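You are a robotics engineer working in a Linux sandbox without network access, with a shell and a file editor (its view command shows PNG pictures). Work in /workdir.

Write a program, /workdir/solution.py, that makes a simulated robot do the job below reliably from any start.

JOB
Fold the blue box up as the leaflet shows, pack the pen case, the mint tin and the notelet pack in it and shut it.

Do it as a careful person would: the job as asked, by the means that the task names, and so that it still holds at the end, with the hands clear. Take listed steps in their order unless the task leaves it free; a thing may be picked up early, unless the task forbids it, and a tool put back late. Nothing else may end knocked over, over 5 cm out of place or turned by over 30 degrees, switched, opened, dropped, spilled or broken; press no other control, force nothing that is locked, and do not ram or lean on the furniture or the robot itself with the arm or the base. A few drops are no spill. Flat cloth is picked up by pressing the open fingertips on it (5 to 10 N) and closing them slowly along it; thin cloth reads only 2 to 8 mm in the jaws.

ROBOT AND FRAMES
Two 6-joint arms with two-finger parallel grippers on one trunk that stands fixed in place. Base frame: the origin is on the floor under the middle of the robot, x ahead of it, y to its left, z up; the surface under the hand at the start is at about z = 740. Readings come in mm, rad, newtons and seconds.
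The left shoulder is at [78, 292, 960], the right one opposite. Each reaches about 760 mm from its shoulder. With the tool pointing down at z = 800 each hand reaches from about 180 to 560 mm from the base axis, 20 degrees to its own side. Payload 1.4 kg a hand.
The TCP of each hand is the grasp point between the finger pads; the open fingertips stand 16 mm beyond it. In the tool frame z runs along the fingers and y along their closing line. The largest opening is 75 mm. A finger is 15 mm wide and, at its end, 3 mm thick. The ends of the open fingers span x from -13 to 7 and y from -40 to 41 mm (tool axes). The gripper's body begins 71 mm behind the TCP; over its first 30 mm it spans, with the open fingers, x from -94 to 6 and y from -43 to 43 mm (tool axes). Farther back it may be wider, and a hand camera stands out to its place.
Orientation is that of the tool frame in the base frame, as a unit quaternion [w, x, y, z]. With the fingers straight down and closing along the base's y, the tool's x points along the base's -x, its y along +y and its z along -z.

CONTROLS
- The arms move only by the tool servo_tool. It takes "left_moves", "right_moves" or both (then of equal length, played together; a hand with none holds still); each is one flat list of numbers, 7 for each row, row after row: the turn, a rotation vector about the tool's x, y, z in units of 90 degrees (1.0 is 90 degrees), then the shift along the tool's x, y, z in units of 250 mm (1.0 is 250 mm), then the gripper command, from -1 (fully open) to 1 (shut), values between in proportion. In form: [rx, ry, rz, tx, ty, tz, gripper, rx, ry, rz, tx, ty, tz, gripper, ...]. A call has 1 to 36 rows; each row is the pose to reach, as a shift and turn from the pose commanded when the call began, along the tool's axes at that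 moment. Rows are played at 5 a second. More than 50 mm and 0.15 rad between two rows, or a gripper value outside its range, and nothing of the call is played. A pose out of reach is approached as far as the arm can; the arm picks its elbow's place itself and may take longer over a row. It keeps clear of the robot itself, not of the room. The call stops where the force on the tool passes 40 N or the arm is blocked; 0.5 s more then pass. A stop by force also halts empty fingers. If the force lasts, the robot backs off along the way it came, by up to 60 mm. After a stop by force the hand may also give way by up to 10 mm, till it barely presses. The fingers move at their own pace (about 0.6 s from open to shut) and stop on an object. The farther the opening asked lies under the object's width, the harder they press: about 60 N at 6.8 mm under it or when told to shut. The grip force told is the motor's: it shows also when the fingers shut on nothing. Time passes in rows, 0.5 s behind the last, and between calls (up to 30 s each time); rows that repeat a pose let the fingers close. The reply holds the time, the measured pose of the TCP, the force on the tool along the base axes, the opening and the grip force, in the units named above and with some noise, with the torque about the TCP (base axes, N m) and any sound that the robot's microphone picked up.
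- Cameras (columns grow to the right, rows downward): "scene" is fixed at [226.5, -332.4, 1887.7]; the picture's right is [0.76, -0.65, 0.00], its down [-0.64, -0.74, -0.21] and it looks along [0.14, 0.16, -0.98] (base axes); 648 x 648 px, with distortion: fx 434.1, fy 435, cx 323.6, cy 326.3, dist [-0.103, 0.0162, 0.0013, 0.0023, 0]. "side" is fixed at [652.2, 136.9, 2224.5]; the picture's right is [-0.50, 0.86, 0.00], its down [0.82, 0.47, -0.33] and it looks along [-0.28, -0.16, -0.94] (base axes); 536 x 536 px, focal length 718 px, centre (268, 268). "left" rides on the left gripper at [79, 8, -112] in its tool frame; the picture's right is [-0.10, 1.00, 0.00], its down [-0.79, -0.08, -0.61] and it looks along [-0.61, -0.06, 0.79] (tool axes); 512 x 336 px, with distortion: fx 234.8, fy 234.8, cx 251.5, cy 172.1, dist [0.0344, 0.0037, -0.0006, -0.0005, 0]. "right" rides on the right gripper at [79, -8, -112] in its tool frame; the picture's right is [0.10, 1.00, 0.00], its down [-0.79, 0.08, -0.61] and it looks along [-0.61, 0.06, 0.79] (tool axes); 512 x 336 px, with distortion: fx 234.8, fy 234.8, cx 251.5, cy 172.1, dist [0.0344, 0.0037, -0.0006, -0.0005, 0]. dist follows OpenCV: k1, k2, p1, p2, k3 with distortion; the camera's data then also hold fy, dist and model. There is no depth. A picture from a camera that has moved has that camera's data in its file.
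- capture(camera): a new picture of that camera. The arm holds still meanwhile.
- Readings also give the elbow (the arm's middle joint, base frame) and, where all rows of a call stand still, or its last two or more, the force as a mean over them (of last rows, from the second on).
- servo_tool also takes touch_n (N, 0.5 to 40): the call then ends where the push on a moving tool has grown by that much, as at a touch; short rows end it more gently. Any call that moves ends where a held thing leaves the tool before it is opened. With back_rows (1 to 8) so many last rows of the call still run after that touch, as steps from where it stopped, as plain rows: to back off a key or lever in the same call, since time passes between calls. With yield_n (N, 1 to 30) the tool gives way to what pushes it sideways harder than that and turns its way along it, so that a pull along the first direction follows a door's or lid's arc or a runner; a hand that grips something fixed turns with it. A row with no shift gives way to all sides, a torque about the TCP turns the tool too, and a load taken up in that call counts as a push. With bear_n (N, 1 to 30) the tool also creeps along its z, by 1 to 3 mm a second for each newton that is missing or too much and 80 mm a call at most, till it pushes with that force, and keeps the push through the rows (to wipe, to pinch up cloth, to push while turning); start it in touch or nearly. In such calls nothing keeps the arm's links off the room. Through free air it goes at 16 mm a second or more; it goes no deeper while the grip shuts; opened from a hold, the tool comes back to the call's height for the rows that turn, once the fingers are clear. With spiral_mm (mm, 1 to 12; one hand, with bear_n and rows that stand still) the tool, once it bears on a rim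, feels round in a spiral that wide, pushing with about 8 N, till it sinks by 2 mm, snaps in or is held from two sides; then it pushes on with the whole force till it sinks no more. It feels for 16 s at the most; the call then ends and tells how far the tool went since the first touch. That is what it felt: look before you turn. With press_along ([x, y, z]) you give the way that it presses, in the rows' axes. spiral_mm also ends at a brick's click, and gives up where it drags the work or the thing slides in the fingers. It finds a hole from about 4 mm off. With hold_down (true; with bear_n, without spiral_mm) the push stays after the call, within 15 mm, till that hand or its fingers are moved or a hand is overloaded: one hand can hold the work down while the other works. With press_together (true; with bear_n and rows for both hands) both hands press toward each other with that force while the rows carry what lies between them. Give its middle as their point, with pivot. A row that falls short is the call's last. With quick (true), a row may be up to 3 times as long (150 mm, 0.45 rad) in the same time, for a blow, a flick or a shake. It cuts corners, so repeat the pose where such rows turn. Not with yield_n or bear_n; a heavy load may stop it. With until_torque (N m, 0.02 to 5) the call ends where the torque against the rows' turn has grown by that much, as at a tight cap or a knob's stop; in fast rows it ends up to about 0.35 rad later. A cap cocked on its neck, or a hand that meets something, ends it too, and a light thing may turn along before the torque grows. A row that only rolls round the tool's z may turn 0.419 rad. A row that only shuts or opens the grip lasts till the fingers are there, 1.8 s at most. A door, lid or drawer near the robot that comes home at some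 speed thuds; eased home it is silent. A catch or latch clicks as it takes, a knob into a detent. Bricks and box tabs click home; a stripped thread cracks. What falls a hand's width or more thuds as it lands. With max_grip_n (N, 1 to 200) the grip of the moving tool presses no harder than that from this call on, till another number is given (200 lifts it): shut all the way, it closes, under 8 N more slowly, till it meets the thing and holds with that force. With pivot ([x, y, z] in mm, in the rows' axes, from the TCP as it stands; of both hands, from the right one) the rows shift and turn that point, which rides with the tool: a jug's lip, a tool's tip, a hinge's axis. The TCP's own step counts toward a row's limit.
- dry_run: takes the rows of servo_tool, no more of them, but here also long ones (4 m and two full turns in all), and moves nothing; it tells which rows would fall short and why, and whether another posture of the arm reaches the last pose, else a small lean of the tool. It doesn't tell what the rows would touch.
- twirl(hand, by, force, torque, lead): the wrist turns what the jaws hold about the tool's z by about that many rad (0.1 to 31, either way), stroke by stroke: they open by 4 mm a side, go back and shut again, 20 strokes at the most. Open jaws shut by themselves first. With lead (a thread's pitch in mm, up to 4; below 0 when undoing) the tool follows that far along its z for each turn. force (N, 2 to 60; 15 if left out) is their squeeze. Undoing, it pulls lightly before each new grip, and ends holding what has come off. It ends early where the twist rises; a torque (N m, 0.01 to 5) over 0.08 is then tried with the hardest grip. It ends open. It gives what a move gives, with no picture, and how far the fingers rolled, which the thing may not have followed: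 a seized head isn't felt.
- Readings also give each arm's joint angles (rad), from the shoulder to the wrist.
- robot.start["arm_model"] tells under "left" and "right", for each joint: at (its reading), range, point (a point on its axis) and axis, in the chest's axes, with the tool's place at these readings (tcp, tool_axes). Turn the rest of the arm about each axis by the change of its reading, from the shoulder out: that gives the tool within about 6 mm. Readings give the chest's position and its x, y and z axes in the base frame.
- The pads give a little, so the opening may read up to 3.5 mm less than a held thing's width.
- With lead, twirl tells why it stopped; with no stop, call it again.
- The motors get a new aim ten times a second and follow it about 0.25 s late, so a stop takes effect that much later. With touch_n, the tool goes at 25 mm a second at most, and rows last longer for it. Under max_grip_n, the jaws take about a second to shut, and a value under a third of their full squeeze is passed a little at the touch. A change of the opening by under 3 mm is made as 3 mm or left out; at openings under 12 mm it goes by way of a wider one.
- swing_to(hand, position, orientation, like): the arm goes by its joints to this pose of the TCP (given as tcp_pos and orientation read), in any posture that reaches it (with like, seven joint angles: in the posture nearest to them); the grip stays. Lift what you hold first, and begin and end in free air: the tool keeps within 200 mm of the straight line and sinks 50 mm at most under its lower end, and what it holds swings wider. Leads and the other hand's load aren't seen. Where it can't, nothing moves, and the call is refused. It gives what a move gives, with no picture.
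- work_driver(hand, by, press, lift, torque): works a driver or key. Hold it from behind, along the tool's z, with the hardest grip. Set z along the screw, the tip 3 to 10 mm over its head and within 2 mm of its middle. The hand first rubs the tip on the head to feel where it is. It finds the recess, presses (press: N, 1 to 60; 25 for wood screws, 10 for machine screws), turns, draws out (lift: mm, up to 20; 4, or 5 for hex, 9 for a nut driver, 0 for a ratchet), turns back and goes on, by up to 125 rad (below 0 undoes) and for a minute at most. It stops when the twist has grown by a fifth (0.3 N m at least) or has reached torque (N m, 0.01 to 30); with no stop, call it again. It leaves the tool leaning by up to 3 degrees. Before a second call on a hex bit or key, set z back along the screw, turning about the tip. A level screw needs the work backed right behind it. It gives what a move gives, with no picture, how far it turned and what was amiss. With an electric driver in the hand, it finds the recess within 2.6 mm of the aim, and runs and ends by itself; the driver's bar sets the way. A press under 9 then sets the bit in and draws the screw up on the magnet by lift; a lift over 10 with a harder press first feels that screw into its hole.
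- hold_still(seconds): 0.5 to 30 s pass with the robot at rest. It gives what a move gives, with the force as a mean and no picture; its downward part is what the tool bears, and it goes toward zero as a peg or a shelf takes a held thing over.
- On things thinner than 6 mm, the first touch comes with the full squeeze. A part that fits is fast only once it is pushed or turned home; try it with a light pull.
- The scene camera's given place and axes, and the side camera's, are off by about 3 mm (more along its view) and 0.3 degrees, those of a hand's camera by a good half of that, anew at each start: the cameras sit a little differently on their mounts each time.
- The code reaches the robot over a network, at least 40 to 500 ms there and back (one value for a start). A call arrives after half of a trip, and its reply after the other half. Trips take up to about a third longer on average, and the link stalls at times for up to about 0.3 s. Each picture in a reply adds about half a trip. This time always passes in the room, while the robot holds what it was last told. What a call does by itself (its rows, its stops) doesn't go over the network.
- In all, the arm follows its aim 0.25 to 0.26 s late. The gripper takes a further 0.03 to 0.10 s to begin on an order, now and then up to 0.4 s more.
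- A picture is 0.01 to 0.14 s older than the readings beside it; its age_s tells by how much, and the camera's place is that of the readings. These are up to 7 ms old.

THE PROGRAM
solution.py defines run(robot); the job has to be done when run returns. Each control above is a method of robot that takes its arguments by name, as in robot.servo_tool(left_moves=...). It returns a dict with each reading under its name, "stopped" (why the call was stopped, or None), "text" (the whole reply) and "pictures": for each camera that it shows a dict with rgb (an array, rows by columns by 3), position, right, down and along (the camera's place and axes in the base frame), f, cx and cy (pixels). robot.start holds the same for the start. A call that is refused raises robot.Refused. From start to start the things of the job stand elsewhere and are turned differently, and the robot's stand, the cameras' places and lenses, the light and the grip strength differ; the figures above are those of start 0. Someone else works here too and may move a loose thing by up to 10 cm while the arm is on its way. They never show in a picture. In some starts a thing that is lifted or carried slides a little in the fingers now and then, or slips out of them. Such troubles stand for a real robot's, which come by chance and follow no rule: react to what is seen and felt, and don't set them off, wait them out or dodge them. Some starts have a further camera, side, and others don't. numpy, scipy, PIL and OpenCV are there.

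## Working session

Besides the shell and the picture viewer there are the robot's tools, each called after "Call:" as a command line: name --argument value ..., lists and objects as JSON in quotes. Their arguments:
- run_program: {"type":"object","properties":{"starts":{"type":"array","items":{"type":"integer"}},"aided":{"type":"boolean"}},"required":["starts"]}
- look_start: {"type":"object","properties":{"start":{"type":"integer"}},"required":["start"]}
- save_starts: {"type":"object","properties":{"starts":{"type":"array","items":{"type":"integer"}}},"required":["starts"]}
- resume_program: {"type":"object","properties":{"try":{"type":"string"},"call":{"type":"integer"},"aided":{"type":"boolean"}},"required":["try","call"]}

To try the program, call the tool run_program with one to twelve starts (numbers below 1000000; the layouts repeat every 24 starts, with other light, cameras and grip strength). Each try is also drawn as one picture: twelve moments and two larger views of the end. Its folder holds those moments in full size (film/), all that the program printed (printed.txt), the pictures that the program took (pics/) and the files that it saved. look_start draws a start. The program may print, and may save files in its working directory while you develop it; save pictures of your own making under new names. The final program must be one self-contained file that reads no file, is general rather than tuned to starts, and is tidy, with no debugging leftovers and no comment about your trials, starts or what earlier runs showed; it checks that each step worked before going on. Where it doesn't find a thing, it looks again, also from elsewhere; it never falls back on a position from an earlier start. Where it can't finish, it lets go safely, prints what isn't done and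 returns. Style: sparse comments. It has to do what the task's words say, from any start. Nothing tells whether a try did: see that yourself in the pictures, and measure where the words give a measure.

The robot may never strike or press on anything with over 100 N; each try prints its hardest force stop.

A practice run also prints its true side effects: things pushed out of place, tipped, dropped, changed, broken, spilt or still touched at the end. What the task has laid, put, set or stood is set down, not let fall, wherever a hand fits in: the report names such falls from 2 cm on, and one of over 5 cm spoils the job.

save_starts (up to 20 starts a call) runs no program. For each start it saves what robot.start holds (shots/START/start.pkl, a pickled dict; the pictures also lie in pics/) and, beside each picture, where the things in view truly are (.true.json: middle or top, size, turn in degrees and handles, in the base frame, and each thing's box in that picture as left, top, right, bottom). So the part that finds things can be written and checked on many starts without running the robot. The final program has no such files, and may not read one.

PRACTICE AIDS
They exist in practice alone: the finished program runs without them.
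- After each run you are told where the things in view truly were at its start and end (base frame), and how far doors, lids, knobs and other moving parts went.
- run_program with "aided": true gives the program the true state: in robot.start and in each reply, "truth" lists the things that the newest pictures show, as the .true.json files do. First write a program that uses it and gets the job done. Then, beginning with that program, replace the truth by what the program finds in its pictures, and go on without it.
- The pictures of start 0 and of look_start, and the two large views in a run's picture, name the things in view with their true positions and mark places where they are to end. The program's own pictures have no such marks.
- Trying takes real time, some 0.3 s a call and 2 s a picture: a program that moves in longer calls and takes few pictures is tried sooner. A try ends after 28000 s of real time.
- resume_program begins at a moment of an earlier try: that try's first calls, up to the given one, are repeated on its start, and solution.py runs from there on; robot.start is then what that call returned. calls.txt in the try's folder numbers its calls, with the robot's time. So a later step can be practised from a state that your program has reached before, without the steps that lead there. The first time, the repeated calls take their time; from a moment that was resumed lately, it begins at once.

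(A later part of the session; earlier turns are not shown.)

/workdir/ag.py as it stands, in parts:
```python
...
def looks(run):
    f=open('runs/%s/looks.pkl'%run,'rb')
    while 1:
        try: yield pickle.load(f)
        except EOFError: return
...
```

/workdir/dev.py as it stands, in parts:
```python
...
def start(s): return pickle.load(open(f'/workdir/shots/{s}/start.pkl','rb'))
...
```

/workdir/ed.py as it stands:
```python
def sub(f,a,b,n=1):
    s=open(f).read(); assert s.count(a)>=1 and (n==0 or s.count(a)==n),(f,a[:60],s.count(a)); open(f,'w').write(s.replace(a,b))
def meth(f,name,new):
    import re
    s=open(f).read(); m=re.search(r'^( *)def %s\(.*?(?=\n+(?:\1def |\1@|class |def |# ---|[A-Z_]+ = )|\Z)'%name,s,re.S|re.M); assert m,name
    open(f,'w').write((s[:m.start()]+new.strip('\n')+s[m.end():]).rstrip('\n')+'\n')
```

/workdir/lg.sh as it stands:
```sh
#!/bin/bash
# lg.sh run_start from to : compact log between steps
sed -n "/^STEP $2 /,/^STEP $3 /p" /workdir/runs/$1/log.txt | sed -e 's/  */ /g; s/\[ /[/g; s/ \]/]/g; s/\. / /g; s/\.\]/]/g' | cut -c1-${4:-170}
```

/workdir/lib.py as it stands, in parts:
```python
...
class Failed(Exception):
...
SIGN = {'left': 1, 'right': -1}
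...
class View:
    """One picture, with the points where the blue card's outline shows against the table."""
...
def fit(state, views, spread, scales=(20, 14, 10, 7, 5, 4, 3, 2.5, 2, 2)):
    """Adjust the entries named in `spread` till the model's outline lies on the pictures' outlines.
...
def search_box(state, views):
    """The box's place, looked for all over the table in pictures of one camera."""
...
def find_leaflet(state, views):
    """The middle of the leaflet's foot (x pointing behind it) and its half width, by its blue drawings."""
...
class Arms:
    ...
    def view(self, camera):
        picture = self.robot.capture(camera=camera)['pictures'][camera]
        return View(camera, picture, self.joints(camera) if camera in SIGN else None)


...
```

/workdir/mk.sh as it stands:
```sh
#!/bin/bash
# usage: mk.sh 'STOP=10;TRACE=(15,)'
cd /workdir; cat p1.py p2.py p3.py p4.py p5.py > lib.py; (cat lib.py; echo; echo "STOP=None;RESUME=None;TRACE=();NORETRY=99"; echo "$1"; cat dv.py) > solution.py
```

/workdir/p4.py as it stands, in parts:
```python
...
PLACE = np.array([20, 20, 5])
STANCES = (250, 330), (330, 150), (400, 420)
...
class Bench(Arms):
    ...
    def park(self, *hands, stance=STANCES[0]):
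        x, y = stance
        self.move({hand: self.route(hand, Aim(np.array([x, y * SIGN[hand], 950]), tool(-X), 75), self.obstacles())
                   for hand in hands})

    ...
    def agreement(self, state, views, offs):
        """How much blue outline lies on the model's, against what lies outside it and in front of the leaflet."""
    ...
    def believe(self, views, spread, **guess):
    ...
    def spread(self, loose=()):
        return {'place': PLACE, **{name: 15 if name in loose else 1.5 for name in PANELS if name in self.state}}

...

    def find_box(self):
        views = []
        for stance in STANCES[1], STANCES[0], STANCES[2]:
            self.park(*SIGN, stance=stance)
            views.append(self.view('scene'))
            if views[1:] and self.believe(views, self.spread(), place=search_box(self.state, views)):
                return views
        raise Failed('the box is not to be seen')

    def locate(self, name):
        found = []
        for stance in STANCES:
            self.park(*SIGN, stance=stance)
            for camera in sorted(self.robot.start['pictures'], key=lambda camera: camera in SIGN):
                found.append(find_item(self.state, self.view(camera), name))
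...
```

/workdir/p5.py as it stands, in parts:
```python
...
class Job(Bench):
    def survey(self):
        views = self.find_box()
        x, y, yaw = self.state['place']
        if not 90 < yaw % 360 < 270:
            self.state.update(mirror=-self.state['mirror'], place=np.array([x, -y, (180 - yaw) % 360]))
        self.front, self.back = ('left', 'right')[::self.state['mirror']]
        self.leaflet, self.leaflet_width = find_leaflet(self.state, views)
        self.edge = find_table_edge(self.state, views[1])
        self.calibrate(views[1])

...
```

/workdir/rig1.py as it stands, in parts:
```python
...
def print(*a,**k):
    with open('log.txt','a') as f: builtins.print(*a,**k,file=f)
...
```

Call:
run_program --starts '[0,5,9,12]' --aided true

```text
start 0: the program ran to its end; ended at 27 s after 18 calls; force stops 0; side effects: none; picture: runs/044_start0/film.png
truly, at the start (base frame, mm): blue box middle [401.0, -12.0, 741.0], turned 161.0 degrees; pen case middle [265.0, -463.0, 750.0], turned 86.0 degrees; blue box inside top [400.0, -13.0, 743.0], turned 161.0 degrees; mint tin middle [258.0, 321.0, 750.0], turned -10.0 degrees; notelet pack middle [460.0, 296.0, 749.0], turned -165.0 degrees; blue box right front ear middle [324.0, 138.0, 741.0], turned to -0.0 degrees (shut 90.0, open 0.0); blue box wall top middle [447.0, 124.0, 741.0], turned to -0.0 degrees (shut 90.0, open 0.0); blue box inner wall middle [455.0, 149.0, 741.0], turned to 0.0 degrees (shut 90.0, open 0.0); blue box front wall middle [438.0, 98.0, 741.0], turned to -0.0 degrees (shut 90.0, open 0.0); blue box right side middle [287.0, 27.0, 741.0], turned to 0.0 degrees (shut 90.0, open 0.0); blue box right back ear middle [250.0, -83.0, 741.0], turned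 to 0.0 degrees (shut 90.0, open 0.0); blue box back wall middle [364.0, -122.0, 741.0], turned to -0.0 degrees (shut 90.0, open 0.0); blue box right lid wing middle [223.0, -194.0, 741.0], turned to 0.0 degrees (shut 90.0, open 0.0); blue box left front ear middle [553.0, 61.0, 741.0], turned to -0.0 degrees (shut 90.0, open 0.0); blue box lid middle [329.0, -226.0, 741.0], turned to 0.0 degrees (shut 90.0, open 0.0); blue box left side middle [515.0, -50.0, 741.0], turned to 0.0 degrees (shut 90.0, open 0.0)
truly, at the end (base frame, mm): blue box middle [401.0, -12.0, 741.0], turned 161.0 degrees; pen case middle [265.0, -463.0, 750.0], turned 86.0 degrees; blue box inside top [400.0, -13.0, 743.0], turned 161.0 degrees; mint tin middle [258.0, 321.0, 750.0], turned -10.0 degrees; notelet pack middle [460.0, 296.0, 749.0], turned -165.0 degrees; blue box lid flap middle [295.0, -327.0, 741.0], turned to 0.0 degrees (shut 90.0, open 0.0); blue box left lid wing middle [433.0, -265.0, 741.0], turned to 0.0 degrees (shut 90.0, open 0.0); blue box lid middle [329.0, -226.0, 741.0], turned to 0.0 degrees (shut 90.0, open 0.0); blue box inner wall middle [455.0, 149.0, 741.0], turned to 0.0 degrees (shut 90.0, open 0.0); blue box left back ear middle [478.0, -159.0, 741.0], turned to 0.0 degrees (shut 90.0, open 0.0); blue box right lid wing middle [223.0, -194.0, 741.0], turned to 0.0 degrees (shut 90.0, open 0.0); blue box right front ear middle [324.0, 138.0, 741.0], turned to -0.0 degrees (shut 90.0, open 0.0); blue box wall top middle [447.0, 124.0, 741.0], turned to -0.0 degrees (shut 90.0, open 0.0); blue box back wall middle [364.0, -122.0, 741.0], turned to -0.0 degrees (shut 90.0, open 0.0); blue box front wall middle [438.0, 98.0, 741.0], turned to -0.0 degrees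 (shut 90.0, open 0.0); blue box right back ear middle [250.0, -83.0, 741.0], turned to 0.0 degrees (shut 90.0, open 0.0)
truly, parts that move: blue box right front ear turns from 90 (shut) to 0 (open) degrees: -0 at the start, -0 to -0 on the way, -0 at the end; blue box wall top turns from 90 (shut) to 0 (open) degrees: -0 at the start, -0 to -0 on the way, -0 at the end; blue box inner wall turns from 90 (shut) to 0 (open) degrees: 0 at the start, 0 to 0 on the way, 0 at the end; blue box front wall turns from 90 (shut) to 0 (open) degrees: -0 at the start, -0 to -0 on the way, -0 at the end; blue box right side turns from 90 (shut) to 0 (open) degrees: 0 at the start, 0 to 0 on the way, 0 at the end; blue box right back ear turns from 90 (shut) to 0 (open) degrees: 0 at the start, 0 to 0 on the way, 0 at the end; blue box back wall turns from 90 (shut) to 0 (open) degrees: -0 at the start, -0 to -0 on the way, -0 at the end; blue box right lid wing turns from 90 (shut) to 0 (open) degrees: 0 at the start, 0 to 0 on the way, 0 at the end

start 5: the program ran to its end; ended at 27 s after 18 calls; force stops 0; side effects: none; picture: runs/044_start5/film.png
truly, at the start (base frame, mm): blue box middle [517.0, 112.0, 741.0], turned 159.0 degrees; pen case middle [464.0, -366.0, 750.0], turned 134.0 degrees; blue box inside top [516.0, 110.0, 743.0], turned 159.0 degrees; mint tin middle [541.0, 385.0, 750.0], turned 83.0 degrees; notelet pack middle [374.0, 408.0, 749.0], turned -35.0 degrees; blue box right lid wing middle [331.0, -62.0, 741.0], turned to 0.0 degrees (shut 90.0, open 0.0); blue box right back ear middle [363.0, 48.0, 741.0], turned to 0.0 degrees (shut 90.0, open 0.0); blue box right side middle [404.0, 155.0, 741.0], turned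 to 0.0 degrees (shut 90.0, open 0.0); blue box right front ear middle [447.0, 265.0, 741.0], turned to -0.0 degrees (shut 90.0, open 0.0); blue box lid middle [435.0, -99.0, 741.0], turned to 0.0 degrees (shut 90.0, open 0.0); blue box back wall middle [475.0, 4.0, 741.0], turned to -0.0 degrees (shut 90.0, open 0.0); blue box lid flap middle [397.0, -198.0, 741.0], turned to 0.0 degrees (shut 90.0, open 0.0); blue box front wall middle [559.0, 219.0, 741.0], turned to -0.0 degrees (shut 90.0, open 0.0); blue box wall top middle [569.0, 245.0, 741.0], turned to -0.0 degrees (shut 90.0, open 0.0); blue box inner wall middle [578.0, 270.0, 741.0], turned to 0.0 degrees (shut 90.0, open 0.0); blue box left lid wing middle [537.0, -142.0, 741.0], turned to 0.0 degrees (shut 90.0, open 0.0)
truly, at the end (base frame, mm): blue box middle [517.0, 112.0, 741.0], turned 159.0 degrees; pen case middle [464.0, -366.0, 750.0], turned 134.0 degrees; blue box inside top [516.0, 110.0, 743.0], turned 159.0 degrees; mint tin middle [541.0, 385.0, 750.0], turned 83.0 degrees; notelet pack middle [374.0, 408.0, 749.0], turned -35.0 degrees; blue box right front ear middle [447.0, 265.0, 741.0], turned to -0.0 degrees (shut 90.0, open 0.0); blue box lid flap middle [397.0, -198.0, 741.0], turned to 0.0 degrees (shut 90.0, open 0.0); blue box inner wall middle [578.0, 270.0, 741.0], turned to 0.0 degrees (shut 90.0, open 0.0); blue box wall top middle [569.0, 245.0, 741.0], turned to -0.0 degrees (shut 90.0, open 0.0); blue box front wall middle [559.0, 219.0, 741.0], turned to -0.0 degrees (shut 90.0, open 0.0); blue box right side middle [404.0, 155.0, 741.0], turned to 0.0 degrees (shut 90.0, open 0.0); blue box left lid wing middle [537.0, -142.0, 741.0], turned to 0.0 degrees (shut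 90.0, open 0.0); blue box lid middle [435.0, -99.0, 741.0], turned to 0.0 degrees (shut 90.0, open 0.0); blue box left front ear middle [672.0, 177.0, 741.0], turned to -0.0 degrees (shut 90.0, open 0.0); blue box right lid wing middle [331.0, -62.0, 741.0], turned to 0.0 degrees (shut 90.0, open 0.0); blue box right back ear middle [363.0, 48.0, 741.0], turned to 0.0 degrees (shut 90.0, open 0.0)
truly, parts that move: blue box right lid wing turns from 90 (shut) to 0 (open) degrees: 0 at the start, 0 to 0 on the way, 0 at the end; blue box right back ear turns from 90 (shut) to 0 (open) degrees: 0 at the start, 0 to 0 on the way, 0 at the end; blue box right side turns from 90 (shut) to 0 (open) degrees: 0 at the start, 0 to 0 on the way, 0 at the end; blue box right front ear turns from 90 (shut) to 0 (open) degrees: -0 at the start, -0 to -0 on the way, -0 at the end; blue box lid turns from 90 (shut) to 0 (open) degrees: 0 at the start, 0 to 0 on the way, 0 at the end; blue box back wall turns from 90 (shut) to 0 (open) degrees: -0 at the start, -0 to -0 on the way, -0 at the end; blue box lid flap turns from 90 (shut) to 0 (open) degrees: 0 at the start, 0 to 0 on the way, 0 at the end; blue box front wall turns from 90 (shut) to 0 (open) degrees: -0 at the start, -0 to -0 on the way, -0 at the end

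start 9: the program ran to its end; ended at 28 s after 18 calls; force stops 0; side effects: none; picture: runs/044_start9/film.png
truly, at the start (base frame, mm): blue box middle [490.0, -140.0, 741.0], turned -8.0 degrees; pen case middle [364.0, -404.0, 750.0], turned -27.0 degrees; blue box inside top [491.0, -139.0, 743.0], turned -8.0 degrees; mint tin middle [471.0, 363.0, 750.0], turned 0.0 degrees; notelet pack middle [483.0, 280.0, 749.0], turned 98.0 degrees; blue box left side middle [371.0, -124.0, 741.0], turned to 0.0 degrees (shut 90.0, open 0.0); blue box left lid wing middle [412.0, 102.0, 741.0], turned to 0.0 degrees (shut 90.0, open 0.0); blue box left back ear middle [387.0, -10.0, 741.0], turned to 0.0 degrees (shut 90.0, open 0.0); blue box left front ear middle [355.0, -241.0, 741.0], turned to -0.0 degrees (shut 90.0, open 0.0); blue box front wall middle [475.0, -255.0, 741.0], turned to -0.0 degrees (shut 90.0, open 0.0); blue box back wall middle [506.0, -26.0, 741.0], turned to -0.0 degrees (shut 90.0, open 0.0); blue box lid middle [521.0, 84.0, 741.0], turned to 0.0 degrees (shut 90.0, open 0.0); blue box wall top middle [471.0, -282.0, 741.0], turned to -0.0 degrees (shut 90.0, open 0.0); blue box inner wall middle [467.0, -309.0, 741.0], turned to 0.0 degrees (shut 90.0, open 0.0); blue box lid flap middle [535.0, 189.0, 741.0], turned to 0.0 degrees (shut 90.0, open 0.0); blue box right side middle [610.0, -157.0, 741.0], turned to 0.0 degrees (shut 90.0, open 0.0)
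truly, at the end (base frame, mm): blue box middle [490.0, -140.0, 741.0], turned -8.0 degrees; pen case middle [364.0, -404.0, 750.0], turned -27.0 degrees; blue box inside top [491.0, -139.0, 743.0], turned -8.0 degrees; mint tin middle [471.0, 363.0, 750.0], turned 0.0 degrees; notelet pack middle [483.0, 280.0, 749.0], turned 98.0 degrees; blue box inner wall middle [467.0, -309.0, 741.0], turned to 0.0 degrees (shut 90.0, open 0.0); blue box wall top middle [471.0, -282.0, 741.0], turned to -0.0 degrees (shut 90.0, open 0.0); blue box front wall middle [475.0, -255.0, 741.0], turned to -0.0 degrees (shut 90.0, open 0.0); blue box left front ear middle [355.0, -241.0, 741.0], turned to -0.0 degrees (shut 90.0, open 0.0); blue box right front ear middle [594.0, -273.0, 741.0], turned to -0.0 degrees (shut 90.0, open 0.0); blue box lid flap middle [535.0, 189.0, 741.0], turned to 0.0 degrees (shut 90.0, open 0.0); blue box left side middle [371.0, -124.0, 741.0], turned to 0.0 degrees (shut 90.0, open 0.0); blue box left lid wing middle [412.0, 102.0, 741.0], turned to 0.0 degrees (shut 90.0, open 0.0); blue box right side middle [610.0, -157.0, 741.0], turned to 0.0 degrees (shut 90.0, open 0.0); blue box lid middle [521.0, 84.0, 741.0], turned to 0.0 degrees (shut 90.0, open 0.0)
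truly, parts that move: blue box left side turns from 90 (shut) to 0 (open) degrees: 0 at the start, 0 to 0 on the way, 0 at the end; blue box left lid wing turns from 90 (shut) to 0 (open) degrees: 0 at the start, 0 to 0 on the way, 0 at the end; blue box left back ear turns from 90 (shut) to 0 (open) degrees: 0 at the start, 0 to 0 on the way, 0 at the end; blue box left front ear turns from 90 (shut) to 0 (open) degrees: -0 at the start, -0 to -0 on the way, -0 at the end; blue box front wall turns from 90 (shut) to 0 (open) degrees: -0 at the start, -0 to -0 on the way, -0 at the end; blue box back wall turns from 90 (shut) to 0 (open) degrees: -0 at the start, -0 to -0 on the way, -0 at the end; blue box lid turns from 90 (shut) to 0 (open) degrees: 0 at the start, 0 to 0 on the way, 0 at the end; blue box wall top turns from 90 (shut) to 0 (open) degrees: -0 at the start, -0 to -0 on the way, -0 at the end

start 12: the program ran to its end; ended at 30 s after 18 calls; force stops 0; side effects: none; picture: runs/044_start12/film.png
truly, at the start (base frame, mm): blue box middle [480.0, 158.0, 741.0], turned 151.0 degrees; pen case middle [509.0, -360.0, 750.0], turned -5.0 degrees; blue box inside top [479.0, 156.0, 743.0], turned 151.0 degrees; mint tin middle [693.0, 402.0, 750.0], turned 58.0 degrees; notelet pack middle [437.0, 451.0, 749.0], turned -62.0 degrees; blue box right lid wing middle [272.0, 11.0, 741.0], turned to 0.0 degrees (shut 90.0, open 0.0); blue box lid middle [370.0, -40.0, 741.0], turned to -0.0 degrees (shut 90.0, open 0.0); blue box lid flap middle [319.0, -133.0, 741.0], turned to 0.0 degrees (shut 90.0, open 0.0); blue box right back ear middle [319.0, 115.0, 741.0], turned to 0.0 degrees (shut 90.0, open 0.0); blue box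 back wall middle [424.0, 57.0, 741.0], turned to -0.0 degrees (shut 90.0, open 0.0); blue box right side middle [375.0, 216.0, 741.0], turned to 0.0 degrees (shut 90.0, open 0.0); blue box left lid wing middle [466.0, -97.0, 741.0], turned to 0.0 degrees (shut 90.0, open 0.0); blue box right front ear middle [432.0, 319.0, 741.0], turned to -0.0 degrees (shut 90.0, open 0.0); blue box left back ear middle [530.0, -1.0, 741.0], turned to 0.0 degrees (shut 90.0, open 0.0); blue box front wall middle [536.0, 259.0, 741.0], turned to -0.0 degrees (shut 90.0, open 0.0); blue box wall top middle [550.0, 283.0, 741.0], turned to -0.0 degrees (shut 90.0, open 0.0)
truly, at the end (base frame, mm): blue box middle [480.0, 158.0, 741.0], turned 151.0 degrees; pen case middle [509.0, -360.0, 750.0], turned -5.0 degrees; blue box inside top [479.0, 156.0, 743.0], turned 151.0 degrees; mint tin middle [693.0, 402.0, 750.0], turned 58.0 degrees; notelet pack middle [437.0, 451.0, 749.0], turned -62.0 degrees; blue box right front ear middle [432.0, 319.0, 741.0], turned to -0.0 degrees (shut 90.0, open 0.0); blue box inner wall middle [563.0, 307.0, 741.0], turned to 0.0 degrees (shut 90.0, open 0.0); blue box wall top middle [550.0, 283.0, 741.0], turned to -0.0 degrees (shut 90.0, open 0.0); blue box right side middle [375.0, 216.0, 741.0], turned to 0.0 degrees (shut 90.0, open 0.0); blue box front wall middle [536.0, 259.0, 741.0], turned to -0.0 degrees (shut 90.0, open 0.0); blue box lid flap middle [319.0, -133.0, 741.0], turned to 0.0 degrees (shut 90.0, open 0.0); blue box right back ear middle [319.0, 115.0, 741.0], turned to 0.0 degrees (shut 90.0, open 0.0); blue box left lid wing middle [466.0, -97.0, 741.0], turned to 0.0 degrees (shut 90.0, open 0.0); blue box left front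 ear middle [642.0, 202.0, 741.0], turned to -0.0 degrees (shut 90.0, open 0.0); blue box back wall middle [424.0, 57.0, 741.0], turned to -0.0 degrees (shut 90.0, open 0.0); blue box left side middle [586.0, 99.0, 741.0], turned to 0.0 degrees (shut 90.0, open 0.0)
truly, parts that move: blue box right lid wing turns from 90 (shut) to 0 (open) degrees: 0 at the start, 0 to 0 on the way, 0 at the end; blue box lid turns from 90 (shut) to 0 (open) degrees: -0 at the start, -0 to -0 on the way, -0 at the end; blue box lid flap turns from 90 (shut) to 0 (open) degrees: 0 at the start, 0 to 0 on the way, 0 at the end; blue box right back ear turns from 90 (shut) to 0 (open) degrees: 0 at the start, 0 to 0 on the way, 0 at the end; blue box back wall turns from 90 (shut) to 0 (open) degrees: -0 at the start, -0 to -0 on the way, -0 at the end; blue box right side turns from 90 (shut) to 0 (open) degrees: 0 at the start, 0 to 0 on the way, 0 at the end; blue box left lid wing turns from 90 (shut) to 0 (open) degrees: 0 at the start, 0 to 0 on the way, 0 at the end; blue box right front ear turns from 90 (shut) to 0 (open) degrees: -0 at the start, -0 to -0 on the way, -0 at the end
```

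```bash
cd /workdir && tail -12 runs/044_start0/log.txt
```

```text
STEP 0 find the box call 0 t 0 real 0
   look 0.64 4 [401.  -12.  161.5] err [-1.  12.  18.5]
   look 0.65 6 [401.  -12.  161.5] err [-1.  12.  18.5]
FAILED 6 the box is not to be seen ['survey', 'find_box']
       true 7 [401.  -12.  161.5]
   look 0.64 15 [401.  -12.  161.5] err [-1.  12.  18.5]
   look 0.65 17 [401.  -12.  161.5] err [-1.  12.  18.5]
GAVE UP 0 17 the box is not to be seen ['attempt', 'find_box']
       true 18 [401.  -12.  161.5]
```

```bash
cd /workdir && python3 - <<'E'
from ed import *
meth('p4.py','find_box','''
    def find_box(self):
        views = []
        for stance in STANCES[1], STANCES[0], STANCES[2]:
            self.park(*SIGN, stance=stance)
            views.append(self.view('scene'))
            if views[1:]:
                place = search_box(self.state, views)
                if ('mount', 'scene') not in self.state:
                    self.leaflet, self.leaflet_width = find_leaflet({**self.state, 'place': place}, views)
                if self.believe(views, self.spread(), place=place):
                    return views
        raise Failed('the box is not to be seen')
''')
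sub('p5.py',"        self.leaflet, self.leaflet_width = find_leaflet(self.state, views)\n","")
E
./mk.sh 'TRACE=(12,13);NORETRY=11'; python3 - <<'E'
from ag import *
import dev
class R: pass
for run in ['044_start0','044_start5','044_start9','044_start12','043_start13','043_start22']+list(range(24)):
    r=R(); r.start=dev.start(run if isinstance(run,int) else 0); b=Bench(r)
    if isinstance(run,int): vs=[View('scene',r.start['pictures']['scene'])]; st={**b.state,'place':search_box(b.state,vs)}
    else: n,st,sp,recs,t=next(looks(run)); vs=views(recs)
    b.leaflet,b.leaflet_width=find_leaflet(st,vs); s,offs=fit(st,vs,{'place':PLACE}); l2=find_leaflet(s,vs)
    print(run,'%.2f'%b.agreement(s,vs,offs),b.leaflet.origin[:2],round(b.leaflet_width),(l2[0].origin-b.leaflet.origin)[:2],end='; ')
E
```

```text
044_start0 0.97 [645.6 -43.8] 247 [0. 0.]; 044_start5 0.98 [717.3 -13.5] 250 [0. 0.]; 044_start9 0.97 [691.2 -66.8] 245 [0. 0.]; 044_start12 0.97 [830.1 164.3] 250 [0. 0.]; 043_start13 0.98 [ 636.2 -244.6] 245 [0. 0.]; 043_start22 0.98 [561.7 -14. ] 256 [0. 0.]; 0 0.93 [645.4 -43.7] 247 [0. 0.]; 1 0.96 [663.7 -89.6] 245 [0. 0.]; 2 0.96 [629.8  25.8] 230 [0. 0.]; 3 0.96 [709.9  -1.1] 251 [0. 0.]; 4 0.95 [682.5 -12.5] 278 [0. 0.]; 5 0.96 [717.3 -13.5] 250 [0. 0.]; 6 0.95 [594.2 -87.9] 247 [0. 0.]; 7 0.95 [633.7   1.2] 245 [0. 0.]; 8 0.95 [549.1 -30.3] 233 [0. 0.]; 9 0.97 [694.2 -64.9] 244 [0. 0.]; 10 0.93 [ 579.8 -122.9] 262 [0. 0.]; 11 0.96 [713.3 -34.2] 246 [0. 0.]; 12 0.94 [830.  164.6] 249 [0. 0.]; 13 0.95 [ 636.2 -244.6] 246 [0. 0.]; 14 0.95 [666.  36.] 249 [0. 0.]; 15 0.95 [807.6 154.8] 249 [0. 0.]; 16 0.95 [717.9 -64.1] 241 [0. 0.]; 17 0.96 [701.4 167.9] 254 [0. 0.]; 18 0.96 [627.2 -44.9] 251 [0. 0.]; 19 0.93 [ 561.4 -103. ] 237 [0. 0.]; 20 0.92 [ 566.7 -280.6] 238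 [0. 0.]; 21 0.95 [ 629.7 -138.8] 249 [0. 0.]; 22 0.95 [561.9 -14.2] 254 [0. 0.]; 23 0.94 [ 648.1 -111. ] 265 [0. 0.]; 
```

Call:
run_program --starts '[0,5,9]' --aided true

```text
start 0: the program ran to its end; ended at 559 s after 367 calls; force stops 0; side effects: welcome front is still touched; welcome right back ear is still touched; picture: runs/045_start0/film.png
truly, at the start (base frame, mm): blue box middle [401.0, -12.0, 741.0], turned 161.0 degrees; pen case middle [265.0, -463.0, 750.0], turned 86.0 degrees; blue box inside top [400.0, -13.0, 743.0], turned 161.0 degrees; mint tin middle [258.0, 321.0, 750.0], turned -10.0 degrees; notelet pack middle [460.0, 296.0, 749.0], turned -165.0 degrees; blue box right front ear middle [324.0, 138.0, 741.0], turned to -0.0 degrees (shut 90.0, open 0.0); blue box wall top middle [447.0, 124.0, 741.0], turned to -0.0 degrees (shut 90.0, open 0.0); blue box inner wall middle [455.0, 149.0, 741.0], turned to 0.0 degrees (shut 90.0, open 0.0); blue box front wall middle [438.0, 98.0, 741.0], turned to -0.0 degrees (shut 90.0, open 0.0); blue box right side middle [287.0, 27.0, 741.0], turned to 0.0 degrees (shut 90.0, open 0.0); blue box right back ear middle [250.0, -83.0, 741.0], turned to 0.0 degrees (shut 90.0, open 0.0); blue box back wall middle [364.0, -122.0, 741.0], turned to -0.0 degrees (shut 90.0, open 0.0); blue box right lid wing middle [223.0, -194.0, 741.0], turned to 0.0 degrees (shut 90.0, open 0.0); blue box left front ear middle [553.0, 61.0, 741.0], turned to -0.0 degrees (shut 90.0, open 0.0); blue box lid middle [329.0, -226.0, 741.0], turned to 0.0 degrees (shut 90.0, open 0.0); blue box left side middle [515.0, -50.0, 741.0], turned to 0.0 degrees (shut 90.0, open 0.0)
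truly, at the end (base frame, mm): blue box middle [391.0, 13.0, 742.0], turned 175.0 degrees; pen case middle [265.0, -463.0, 750.0], turned 86.0 degrees; blue box inside top [391.0, 12.0, 743.0], turned 175.0 degrees; mint tin middle [265.0, 317.0, 750.0], turned -90.0 degrees; notelet pack middle [465.0, 317.0, 749.0], turned -180.0 degrees; blue box right back ear middle [299.0, -91.0, 767.0], turned to 30.7 degrees (shut 90.0, open 0.0); blue box front wall middle [401.0, 129.0, 741.0], turned to 0.2 degrees (shut 90.0, open 0.0); blue box wall top middle [403.0, 156.0, 742.0], turned to 0.9 degrees (shut 90.0, open 0.0); blue box inner wall middle [405.0, 183.0, 742.0], turned to 0.1 degrees (shut 90.0, open 0.0); blue box back wall middle [382.0, -102.0, 742.0], turned to -0.4 degrees (shut 90.0, open 0.0); blue box right front ear middle [302.0, 138.0, 765.0], turned to -3.7 degrees (shut 90.0, open 0.0); blue box left front ear middle [503.0, 122.0, 765.0], turned to -9.7 degrees (shut 90.0, open 0.0); blue box right side middle [294.0, 21.0, 766.0], turned to 88.2 degrees (shut 90.0, open 0.0); blue box right lid wing middle [263.0, -207.0, 742.0], turned to 0.6 degrees (shut 90.0, open 0.0); blue box lid middle [373.0, -212.0, 742.0], turned to -0.0 degrees (shut 90.0, open 0.0); blue box left side middle [489.0, 5.0, 766.0], turned to 86.4 degrees (shut 90.0, open 0.0)
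truly, parts that move: blue box right front ear turns from 90 (shut) to 0 (open) degrees: -0 at the start, -15.9 to 0.2 on the way, -3.7 at the end; blue box wall top turns from 90 (shut) to 0 (open) degrees: -0 at the start, -0 to 0.9 on the way, 0.9 at the end; blue box inner wall turns from 90 (shut) to 0 (open) degrees: 0 at the start, 0 to 0.1 on the way, 0.1 at the end; blue box front wall turns from 90 (shut) to 0 (open) degrees: -0 at the start, -0 to 0.5 on the way, 0.2 at the end; blue box right side turns from 90 (shut) to 0 (open) degrees: 0 at the start, 0 to 143.3 on the way, 88.2 at the end; blue box right back ear turns from 90 (shut) to 0 (open) degrees: 0 at the start, -16.4 to 31.3 on the way, 30.7 at the end; blue box back wall turns from 90 (shut) to 0 (open) degrees: -0 at the start, -0.9 to 0.3 on the way, -0.4 at the end; blue box right lid wing turns from 90 (shut) to 0 (open) degrees: 0 at the start, 0 to 0.7 on the way, 0.6 at the end

start 5: the program ran to its end; ended at 281 s after 150 calls; force stops 0; side effects: none; picture: runs/045_start5/film.png
truly, at the start (base frame, mm): blue box middle [517.0, 112.0, 741.0], turned 159.0 degrees; pen case middle [464.0, -366.0, 750.0], turned 134.0 degrees; blue box inside top [516.0, 110.0, 743.0], turned 159.0 degrees; mint tin middle [541.0, 385.0, 750.0], turned 83.0 degrees; notelet pack middle [374.0, 408.0, 749.0], turned -35.0 degrees; blue box right lid wing middle [331.0, -62.0, 741.0], turned to 0.0 degrees (shut 90.0, open 0.0); blue box right back ear middle [363.0, 48.0, 741.0], turned to 0.0 degrees (shut 90.0, open 0.0); blue box right side middle [404.0, 155.0, 741.0], turned to 0.0 degrees (shut 90.0, open 0.0); blue box right front ear middle [447.0, 265.0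, 741.0], turned to -0.0 degrees (shut 90.0, open 0.0); blue box lid middle [435.0, -99.0, 741.0], turned to 0.0 degrees (shut 90.0, open 0.0); blue box back wall middle [475.0, 4.0, 741.0], turned to -0.0 degrees (shut 90.0, open 0.0); blue box lid flap middle [397.0, -198.0, 741.0], turned to 0.0 degrees (shut 90.0, open 0.0); blue box front wall middle [559.0, 219.0, 741.0], turned to -0.0 degrees (shut 90.0, open 0.0); blue box wall top middle [569.0, 245.0, 741.0], turned to -0.0 degrees (shut 90.0, open 0.0); blue box inner wall middle [578.0, 270.0, 741.0], turned to 0.0 degrees (shut 90.0, open 0.0); blue box left lid wing middle [537.0, -142.0, 741.0], turned to 0.0 degrees (shut 90.0, open 0.0)
truly, at the end (base frame, mm): blue box middle [517.0, 112.0, 741.0], turned 159.0 degrees; pen case middle [464.0, -366.0, 750.0], turned 134.0 degrees; blue box inside top [516.0, 110.0, 743.0], turned 159.0 degrees; mint tin middle [541.0, 385.0, 750.0], turned 83.0 degrees; notelet pack middle [374.0, 408.0, 749.0], turned -35.0 degrees; blue box lid flap middle [397.0, -198.0, 741.0], turned to 0.0 degrees (shut 90.0, open 0.0); blue box right lid wing middle [331.0, -62.0, 741.0], turned to 0.0 degrees (shut 90.0, open 0.0); blue box lid middle [435.0, -99.0, 741.0], turned to 0.0 degrees (shut 90.0, open 0.0); blue box right front ear middle [447.0, 265.0, 741.0], turned to -0.0 degrees (shut 90.0, open 0.0); blue box right side middle [404.0, 155.0, 741.0], turned to 0.0 degrees (shut 90.0, open 0.0); blue box right back ear middle [363.0, 48.0, 741.0], turned to 0.0 degrees (shut 90.0, open 0.0); blue box left lid wing middle [537.0, -142.0, 741.0], turned to 0.0 degrees (shut 90.0, open 0.0); blue box back wall middle [475.0, 4.0, 741.0], turned to -0.0 degrees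 (shut 90.0, open 0.0); blue box front wall middle [559.0, 219.0, 741.0], turned to -0.0 degrees (shut 90.0, open 0.0); blue box wall top middle [569.0, 245.0, 741.0], turned to -0.0 degrees (shut 90.0, open 0.0); blue box inner wall middle [578.0, 270.0, 741.0], turned to 0.0 degrees (shut 90.0, open 0.0)
truly, parts that move: blue box right lid wing turns from 90 (shut) to 0 (open) degrees: 0 at the start, 0 to 0 on the way, 0 at the end; blue box right back ear turns from 90 (shut) to 0 (open) degrees: 0 at the start, 0 to 0 on the way, 0 at the end; blue box right side turns from 90 (shut) to 0 (open) degrees: 0 at the start, 0 to 0 on the way, 0 at the end; blue box right front ear turns from 90 (shut) to 0 (open) degrees: -0 at the start, -0 to -0 on the way, -0 at the end; blue box lid turns from 90 (shut) to 0 (open) degrees: 0 at the start, 0 to 0 on the way, 0 at the end; blue box back wall turns from 90 (shut) to 0 (open) degrees: -0 at the start, -0 to -0 on the way, -0 at the end; blue box lid flap turns from 90 (shut) to 0 (open) degrees: 0 at the start, 0 to 0 on the way, 0 at the end; blue box front wall turns from 90 (shut) to 0 (open) degrees: -0 at the start, -0 to -0 on the way, -0 at the end

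start 9: the program ran to its end; ended at 518 s after 353 calls; force stops 3, the hardest at 40 N; side effects: none; picture: runs/045_start9/film.png
truly, at the start (base frame, mm): blue box middle [490.0, -140.0, 741.0], turned -8.0 degrees; pen case middle [364.0, -404.0, 750.0], turned -27.0 degrees; blue box inside top [491.0, -139.0, 743.0], turned -8.0 degrees; mint tin middle [471.0, 363.0, 750.0], turned 0.0 degrees; notelet pack middle [483.0, 280.0, 749.0], turned 98.0 degrees; blue box left side middle [371.0, -124.0, 741.0], turned to 0.0 degrees (shut 90.0, open 0.0); blue box left lid wing middle [412.0, 102.0, 741.0], turned to 0.0 degrees (shut 90.0, open 0.0); blue box left back ear middle [387.0, -10.0, 741.0], turned to 0.0 degrees (shut 90.0, open 0.0); blue box left front ear middle [355.0, -241.0, 741.0], turned to -0.0 degrees (shut 90.0, open 0.0); blue box front wall middle [475.0, -255.0, 741.0], turned to -0.0 degrees (shut 90.0, open 0.0); blue box back wall middle [506.0, -26.0, 741.0], turned to -0.0 degrees (shut 90.0, open 0.0); blue box lid middle [521.0, 84.0, 741.0], turned to 0.0 degrees (shut 90.0, open 0.0); blue box wall top middle [471.0, -282.0, 741.0], turned to -0.0 degrees (shut 90.0, open 0.0); blue box inner wall middle [467.0, -309.0, 741.0], turned to 0.0 degrees (shut 90.0, open 0.0); blue box lid flap middle [535.0, 189.0, 741.0], turned to 0.0 degrees (shut 90.0, open 0.0); blue box right side middle [610.0, -157.0, 741.0], turned to 0.0 degrees (shut 90.0, open 0.0)
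truly, at the end (base frame, mm): blue box middle [416.0, -12.0, 742.0], turned 7.0 degrees; pen case middle [364.0, -404.0, 750.0], turned -27.0 degrees; blue box inside top [416.0, -10.0, 743.0], turned 7.0 degrees; mint tin middle [484.0, 404.0, 750.0], turned -30.0 degrees; notelet pack middle [345.0, 419.0, 749.0], turned 151.0 degrees; blue box right front ear middle [549.0, -115.0, 742.0], turned to 1.3 degrees (shut 90.0, open 0.0); blue box right side middle [536.0, 2.0, 742.0], turned to 0.1 degrees (shut 90.0, open 0.0); blue box front wall middle [429.0, -127.0, 742.0], turned to 0.2 degrees (shut 90.0, open 0.0); blue box wall top middle [433.0, -154.0, 742.0], turned to 0.0 degrees (shut 90.0, open 0.0); blue box inner wall middle [436.0, -181.0, 742.0], turned to 0.0 degrees (shut 90.0, open 0.0); blue box left front ear middle [330.0, -140.0, 765.0], turned to -2.4 degrees (shut 90.0, open 0.0); blue box left side middle [318.0, -23.0, 766.0], turned to 84.8 degrees (shut 90.0, open 0.0); blue box right back ear middle [523.0, 116.0, 742.0], turned to 0.5 degrees (shut 90.0, open 0.0); blue box back wall middle [403.0, 103.0, 742.0], turned to -0.0 degrees (shut 90.0, open 0.0); blue box lid flap middle [378.0, 318.0, 742.0], turned to 0.0 degrees (shut 90.0, open 0.0); blue box left lid wing middle [280.0, 203.0, 742.0], turned to 0.2 degrees (shut 90.0, open 0.0)
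truly, parts that move: blue box left side turns from 90 (shut) to 0 (open) degrees: 0 at the start, 0 to 143.2 on the way, 84.8 at the end; blue box left lid wing turns from 90 (shut) to 0 (open) degrees: 0 at the start, 0 to 0.2 on the way, 0.2 at the end; blue box left back ear turns from 90 (shut) to 0 (open) degrees: 0 at the start, -16 to 0.4 on the way, -4 at the end; blue box left front ear turns from 90 (shut) to 0 (open) degrees: -0 at the start, -15.1 to 0.3 on the way, -2.4 at the end; blue box front wall turns from 90 (shut) to 0 (open) degrees: -0 at the start, -0 to 0.8 on the way, 0.2 at the end; blue box back wall turns from 90 (shut) to 0 (open) degrees: -0 at the start, -0.7 to 0.4 on the way, -0 at the end; blue box lid turns from 90 (shut) to 0 (open) degrees: 0 at the start, -0.2 to 0 on the way, 0 at the end; blue box wall top turns from 90 (shut) to 0 (open) degrees: -0 at the start, -0.1 to -0 on the way, 0 at the end
```

```bash
cd /workdir; ./lg.sh 045_start0 5 9 130 | grep -vE "w (7[3-5]|6[56])\.. 0$" | head -90
```

```text
STEP 5 fold a side up call 73 t 120 real 155
 look 0.97 77 [400.8 -12 161.4] err [-2.4 1.5 0.4]
 81 hook r at [86.3 14.1 -1.1] lag [6.1 4.2 -3.1] F [-2 0 26] w 62.1 11
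 82 hook r at [77 11.9 -3.4] lag [-3.1 2 -5.4] F [-1 -1 18] w 36.5 0
 true 85 [393 -10 161.8] s+=2
 look 0.96 89 [394 -10.8 161.6] err [-2.1 1.5 0.3]
 93 hook r at [85.1 14.2 -1.4] lag [5.3 4.5 -3.4] F [0 -1 26] w 63.4 14
 94 hook r at [84.4 12 -0] lag [4.6 2.3 -2] F [4 1 21] w 49.9 0
 true 97 [390 -9.8 162.2] s+=17
 look 0.96 101 [391 -11 162] err [-1.9 1.7 0.2]
 105 hook r at [96.5 12.3 0.8] lag [3.7 2.9 -1.2] F [2 -1 18] w 46.1 7
 106 hook r at [99.5 11.9 3.3] lag [6.7 2.6 1.3] F [5 3 17] w 41.6 19
 true 109 [388 -10 162] s+=55
 look 0.97 113 [388 -10 162] err [-2.2 1.3 0.3] s+=28(33)
 117 hook r at [97.2 12.5 1.4] lag [4.2 2.6 -0.6] F [1 0 21] w 39.0 19
 118 hook r at [99.9 13.2 7.7] lag [6.9 3.3 5.7] F [1 2 20] w 29.1 20
 true 121 [384.6 -11 161.3] s+=118
 122 lift_side r at [93.2 11.3 10.2] lag [0 2.1 4.5] F [0 0 1] w 2.6 21
 true 125 [387.4 -9.8 161.2]
 126 lift_side r at [96.9 13.2 5.2] lag [-1.1 1.9 -1.3] F [-1 -2 1] w 2.6 21
 look 0.96 130 [390 -11.6 160.9] err [-1.4 0.8 0.2] s+=68
 look 0.96 134 [390 -11.6 160.9] err [-3 -0.9 0.4]
 136 straddle l at [95.3 -5.9 27] lag [-3.8 1.5 3.5] F [0 0 2] w 56.0 0
 137 straddle l at [99.2 -6.8 14.6] lag [0 0.6 -0.9] F [3 -3 2] w 56.0 0
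 138 pinch l at [98.6 -6.5 13.9] lag [-0.6 0.9 -1.6] F [1 -1 2] w 1.9 60
 139 drag l at [99.2 -4.3 14.4] lag [-3.6 0.6 -1.1] F [-2 1 0] w 1.9 60
 look 0.95 143 [396 8 174.5] err [-1.6 0.8 0.6]
 look 0.96 147 [396 8 174.5] err [-2.5 1.9 0.4]
 149 straddle r at [109.2 8.1 23.9] lag [2.1 -1 1.9] F [1 2 2] w 55.0 0
 150 straddle r at [104.9 10.8 13.9] lag [0.7 1.7 -0.6] F [0 0 2] w 55.0 0
 151 pinch r at [96.8 8.1 16.4] lag [-2.3 -1 0.9] F [1 -1 0] w 1.9 60
 152 crease r at [78.6 7.5 12.5] lag [-8.7 -1.5 3.6] F [6 2 10] w 2.6 60
 true 155 [403 14.2 175.8] s+=143 e++=-16 e+-=-16
 156 crease r at [105.8 16.1 12] lag [-1 2.5 -3.4] F [-2 -1 -1] w 25.9 0
 157 crease r at [109.7 14.5 80.7] lag [-1.7 0.9 -4.6] F [-1 0 -2] w 25.9 0
 look 0.96 159 [400 10.4 174.3] err [-1.1 1.5 0.1] s+=85(105) e++=-5(0) e+-=-4
STEP 6 fold the other side up call 159 t 253 real 356
 look 0.97 163 [400 10.4 174.3] err [-0.4 1.2 0.2]
 167 hook r at [-76.5 70.2 -1.7] lag [0.7 1.6 -3.7] F [2 0 25] w 67.5 10
 168 hook r at [-64.5 71.1 -9.8] lag [12.7 2.5 -11.8] F [6 -1 25] w 34.9 0
 true 171 [409 9 174.5]
 look 0.97 175 [405 8.6 174.3] err [-0.4 1.5 0.1] s-=0(5)
 179 hook r at [-75.3 70 -1.2] lag [1.8 1.6 -3.2] F [-2 -1 25] w 68.8 15
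 180 hook r at [-64.4 71.7 -8.9] lag [12.8 3.3 -10.9] F [2 0 21] w 40.0 0
 true 183 [413.2 7.4 174.5]
 look 0.97 187 [408.8 6.2 174.2] err [-0.4 1.7 0.1] s-=1(5)
 191 hook r at [-76.5 70.2 -1.6] lag [0.6 2 -3.6] F [-1 -2 24] w 68.2 11
 192 hook r at [-65.5 69.3 -7.9] lag [11.5 1.1 -9.9] F [3 0 21] w 40.3 0
 true 195 [417 5.2 174.3]
 look 0.97 199 [413.8 4.6 174.2] err [-0.2 1.4 0]
 203 hook r at [-77 70.8 -2] lag [0.2 2.3 -4] F [4 1 25] w 68.2 14
 204 hook r at [-66 68.9 -12.5] lag [11.2 0.4 -14.5] F [4 1 19] w 22.4 0
 true 207 [416.8 3.8 174.2] s-=19
 look 0.96 211 [409.8 3.2 173.9] err [-0.6 2 -0]
 215 hook r at [-91.2 69.4 0.4] lag [-1.6 1.2 -1.6] F [-2 0 14] w 46.7 4
 216 hook r at [-94.6 66.8 1.3] lag [-5 -1.4 -0.7] F [0 0 16] w 37.8 21
 true 219 [410 3.6 173.8] s-=60
 look 0.97 223 [403.8 3.2 173.3] err [-0.7 1.8 0] s-=32
 227 hook r at [-89.3 67.9 1.1] lag [0.3 -0.3 -0.9] F [-3 -2 17] w 44.2 5
 228 hook r at [-79.8 67.9 -10.3] lag [9.8 -0.4 -12.3] F [1 0 13] w 2.6 31
 true 231 [405.8 3 173.4] s-=119
 232 lift_side r at [-93.8 66.5 4.7] lag [-3 -2 -1] F [-4 -3 -1] w 2.6 30
 true 235 [403.2 2.4 173.1]
 236 lift_side r at [-95.4 64 7] lag [0.7 -3.1 0.5] F [5 3 0] w 2.2 30
 look 0.95 240 [401 5.8 173.1] err [-0.7 1.9 -0.3] s-=70
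 look 0.96 244 [401 5.8 173.1] err [-3.7 -1 0.5] e+-=-4(-9)
 246 straddle l at [97.8 -7.3 26.1] lag [-2.3 0.3 2.6] F [-4 4 -1] w 55.7 0
 247 straddle l at [100.4 -7.1 14.8] lag [0.3 0.5 -0.7] F [-1 0 1] w 55.7 0
 248 pinch l at [100.7 -7.8 14.7] lag [0.6 -0.1 -0.8] F [0 0 0] w 1.9 60
 249 drag l at [104.2 -5.9 15] lag [-4.1 2.1 -0.5] F [-4 2 0] w 1.9 59
 look 0.95 253 [396.4 7.6 175.1] err [-2 0.2 0.5] e+-=-4(-9)
 look 0.96 257 [396.4 7.6 175.1] err [-2.8 2.3 0.2]
 259 straddle r at [-100.8 52.2 21.1] lag [-0 -0.4 -1.2] F [-1 -1 0] w 55.0 0
 260 straddle r at [-97.1 54.8 13.1] lag [1.1 2.1 -1.6] F [-6 -4 -1] w 55.0 0
 261 pinch r at [-93.2 53.6 15] lag [0.4 0.9 -0.5] F [-3 -1 0] w 1.9 60
 262 crease r at [-78.9 50.1 9.6] lag [2.9 -2.6 0.7] F [1 -1 9] w 2.9 59
 true 265 [387.6 9.4 176.7] s-=146 e-+=-23 e--=-23
 266 crease r at [-101.8 56.3 17.7] lag [0.2 -0.3 2.3] F [3 2 1] w 25.9 0
 267 crease r at [-103.7 58.1 78.2] lag [3 1.5 -7.1] F [4 1 -2] w 25.9 0
 look 0.84 269 [390.8 11.4 175.4] err [-3 2 0.3] s-=87 e-+=-10(0) e--=-10(0)
STEP 7 fold an ear in call 269 t 419 real 614
 look 0.90 273 [390.8 11.4 175.4] err [-3.4 -2 0.6] e+-=-4(-8)
 275 hold_down l at [13 -117.9 13.4] lag [-1.6 -0.3 2.4] F [-1 0 2] w 0.0 46
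 276 hold_down l at [15 -119.8 0.6] lag [0.5 -2.2 -2.4] F [-1 1 14] w 0.0 45
 look 0.90 279 [390.8 11.4 175.4] err [-4.9 2.7 0.8] e+-=-4(-8)
 281 straddle r at [103.8 116.4 35.5] lag [-1.2 -0.7 3.5] F [-1 -2 0] w 55.7 0
 282 straddle r at [105.8 117.5 25.2] lag [0.8 0.4 1.2] F [2 0 2] w 55.7 0
 283 pinch r at [91.9 115.1 22.4] lag [5.9 1.9 -1.6] F [1 1 2] w 11.2 0
FAILED 283 the fingers do not hold it ['fold_ear', 'crease', 'pinch', 'check_grip']
 true 286 [388.8 10.6 174.8] s+=88 e++=31
```

```bash
cd /workdir && ./lg.sh 045_start9 6 9 130 | head -64; ./lg.sh 045_start5 5 9 130 | head -8
```

```text
STEP 6 fold the other side up call 307 t 451 real 656
 look 0.96 311 [404.6 11.4 175.4] err [-7.3 7.1 0.4] e+-=-2(-8) s-=1(7)
 313 hook r at [-66.2 -77.5 6.9] lag [3 -0.6 -4.1] F [5 -1 1] w 72.7 0
 314 hook r at [-67.6 -79.2 -3] lag [1.6 -2.2 -5] F [2 1 24] w 74.5 0
 315 hook r at [-68.8 -78.9 -2.6] lag [0.4 -1.9 -4.6] F [-1 1 23] w 67.7 14
 316 hook r at [-50.5 -79.7 -10] lag [18.7 -2.7 -12] F [2 0 22] w 33.1 0
 !! 317 ['stopped (right hand): the force on the tool passed its limit at 40 N (the readings are from after the stop); the command
 318 hook r at [-67.7 -77.1 33.7] lag [8.6 -5.9 -13.8] F [3 -2 0] w 0.0 0
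 look 0.95 323 [408.6 11.8 174.8] err [-6.4 7.3 0.3] e+-=-2(-8) s-=0(9)
 325 hook r at [-58.8 -79.8 8] lag [11.3 -2.6 -3] F [-1 1 1] w 74.9 0
 326 hook r at [-68.3 -78.5 0.3] lag [1.7 -1.3 -1.7] F [1 2 26] w 74.2 0
 327 hook r at [-81 -78.4 -2.4] lag [-11 -1.2 -4.4] F [-2 2 25] w 50.8 6
 !! 328 ['stopped in row 9 (right hand): the arm was blocked (hand on something outside); the commanded pose is now the measured o
 329 hook r at [-82.7 -75.2 31.7] lag [11.6 -5.3 -15.8] F [1 1 -2] w 0.0 13
 look 0.97 334 [414 11.8 173.8] err [-6 7.2 0.3] e+-=-2(-7) s-=0(8)
 336 hook r at [-59.8 -78.4 9] lag [10.6 -1.5 -2] F [8 -2 1] w 74.9 0
 337 hook r at [-61.1 -79.5 0.5] lag [9.3 -2.7 -1.5] F [2 2 26] w 74.2 0
 338 hook r at [-76 -80.2 -3.7] lag [-5.6 -3.3 -5.7] F [-2 2 25] w 47.9 4
 !! 339 ['stopped in row 9 (right hand): the arm was blocked (hand on something outside); the commanded pose is now the measured o
 340 hook r at [-79.5 -74.7 31.5] lag [12.9 -3.6 -16.3] F [3 -1 0] w 0.0 0
 look 0.87 345 [416.2 12 173.4] err [-1.8 7.2 -0.7] e+-=-2(-7) s-=0(18)
FAILED 346 a pose is out of reach ['fold_side', 'lift_side', 'hook', 'go', 'move', 'move']
 true 348 [416.2 12 173.4]
CRASH 6 "solution.py", line 1354, in move
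 Job.move(s,paths,**k)
 ~~~~~~~~^^^^^^^^^^^^^
 File "solution.py", line 505, in move
 self.play(rows[:36], options)
 ~~~~~~~~~^^^^^^^^^^^^^^^^^^^^
 File "solution.py", line 495, in play
 self.reply = self.robot.servo_tool(**moves, **options)
 ~~~~~~~~~~~~~~~~~~~~~^^^^^^^^^^^^^^^^^^^^
 File "solution.py", line 1294, in f
 r=getattr(s.r,k)(**kw); s.n+=1; s.t=r.get('time',s.t)
 ~~~~~~~~~~~~^^
Refused: row 1 steps farther than a row can; nothing moved
```

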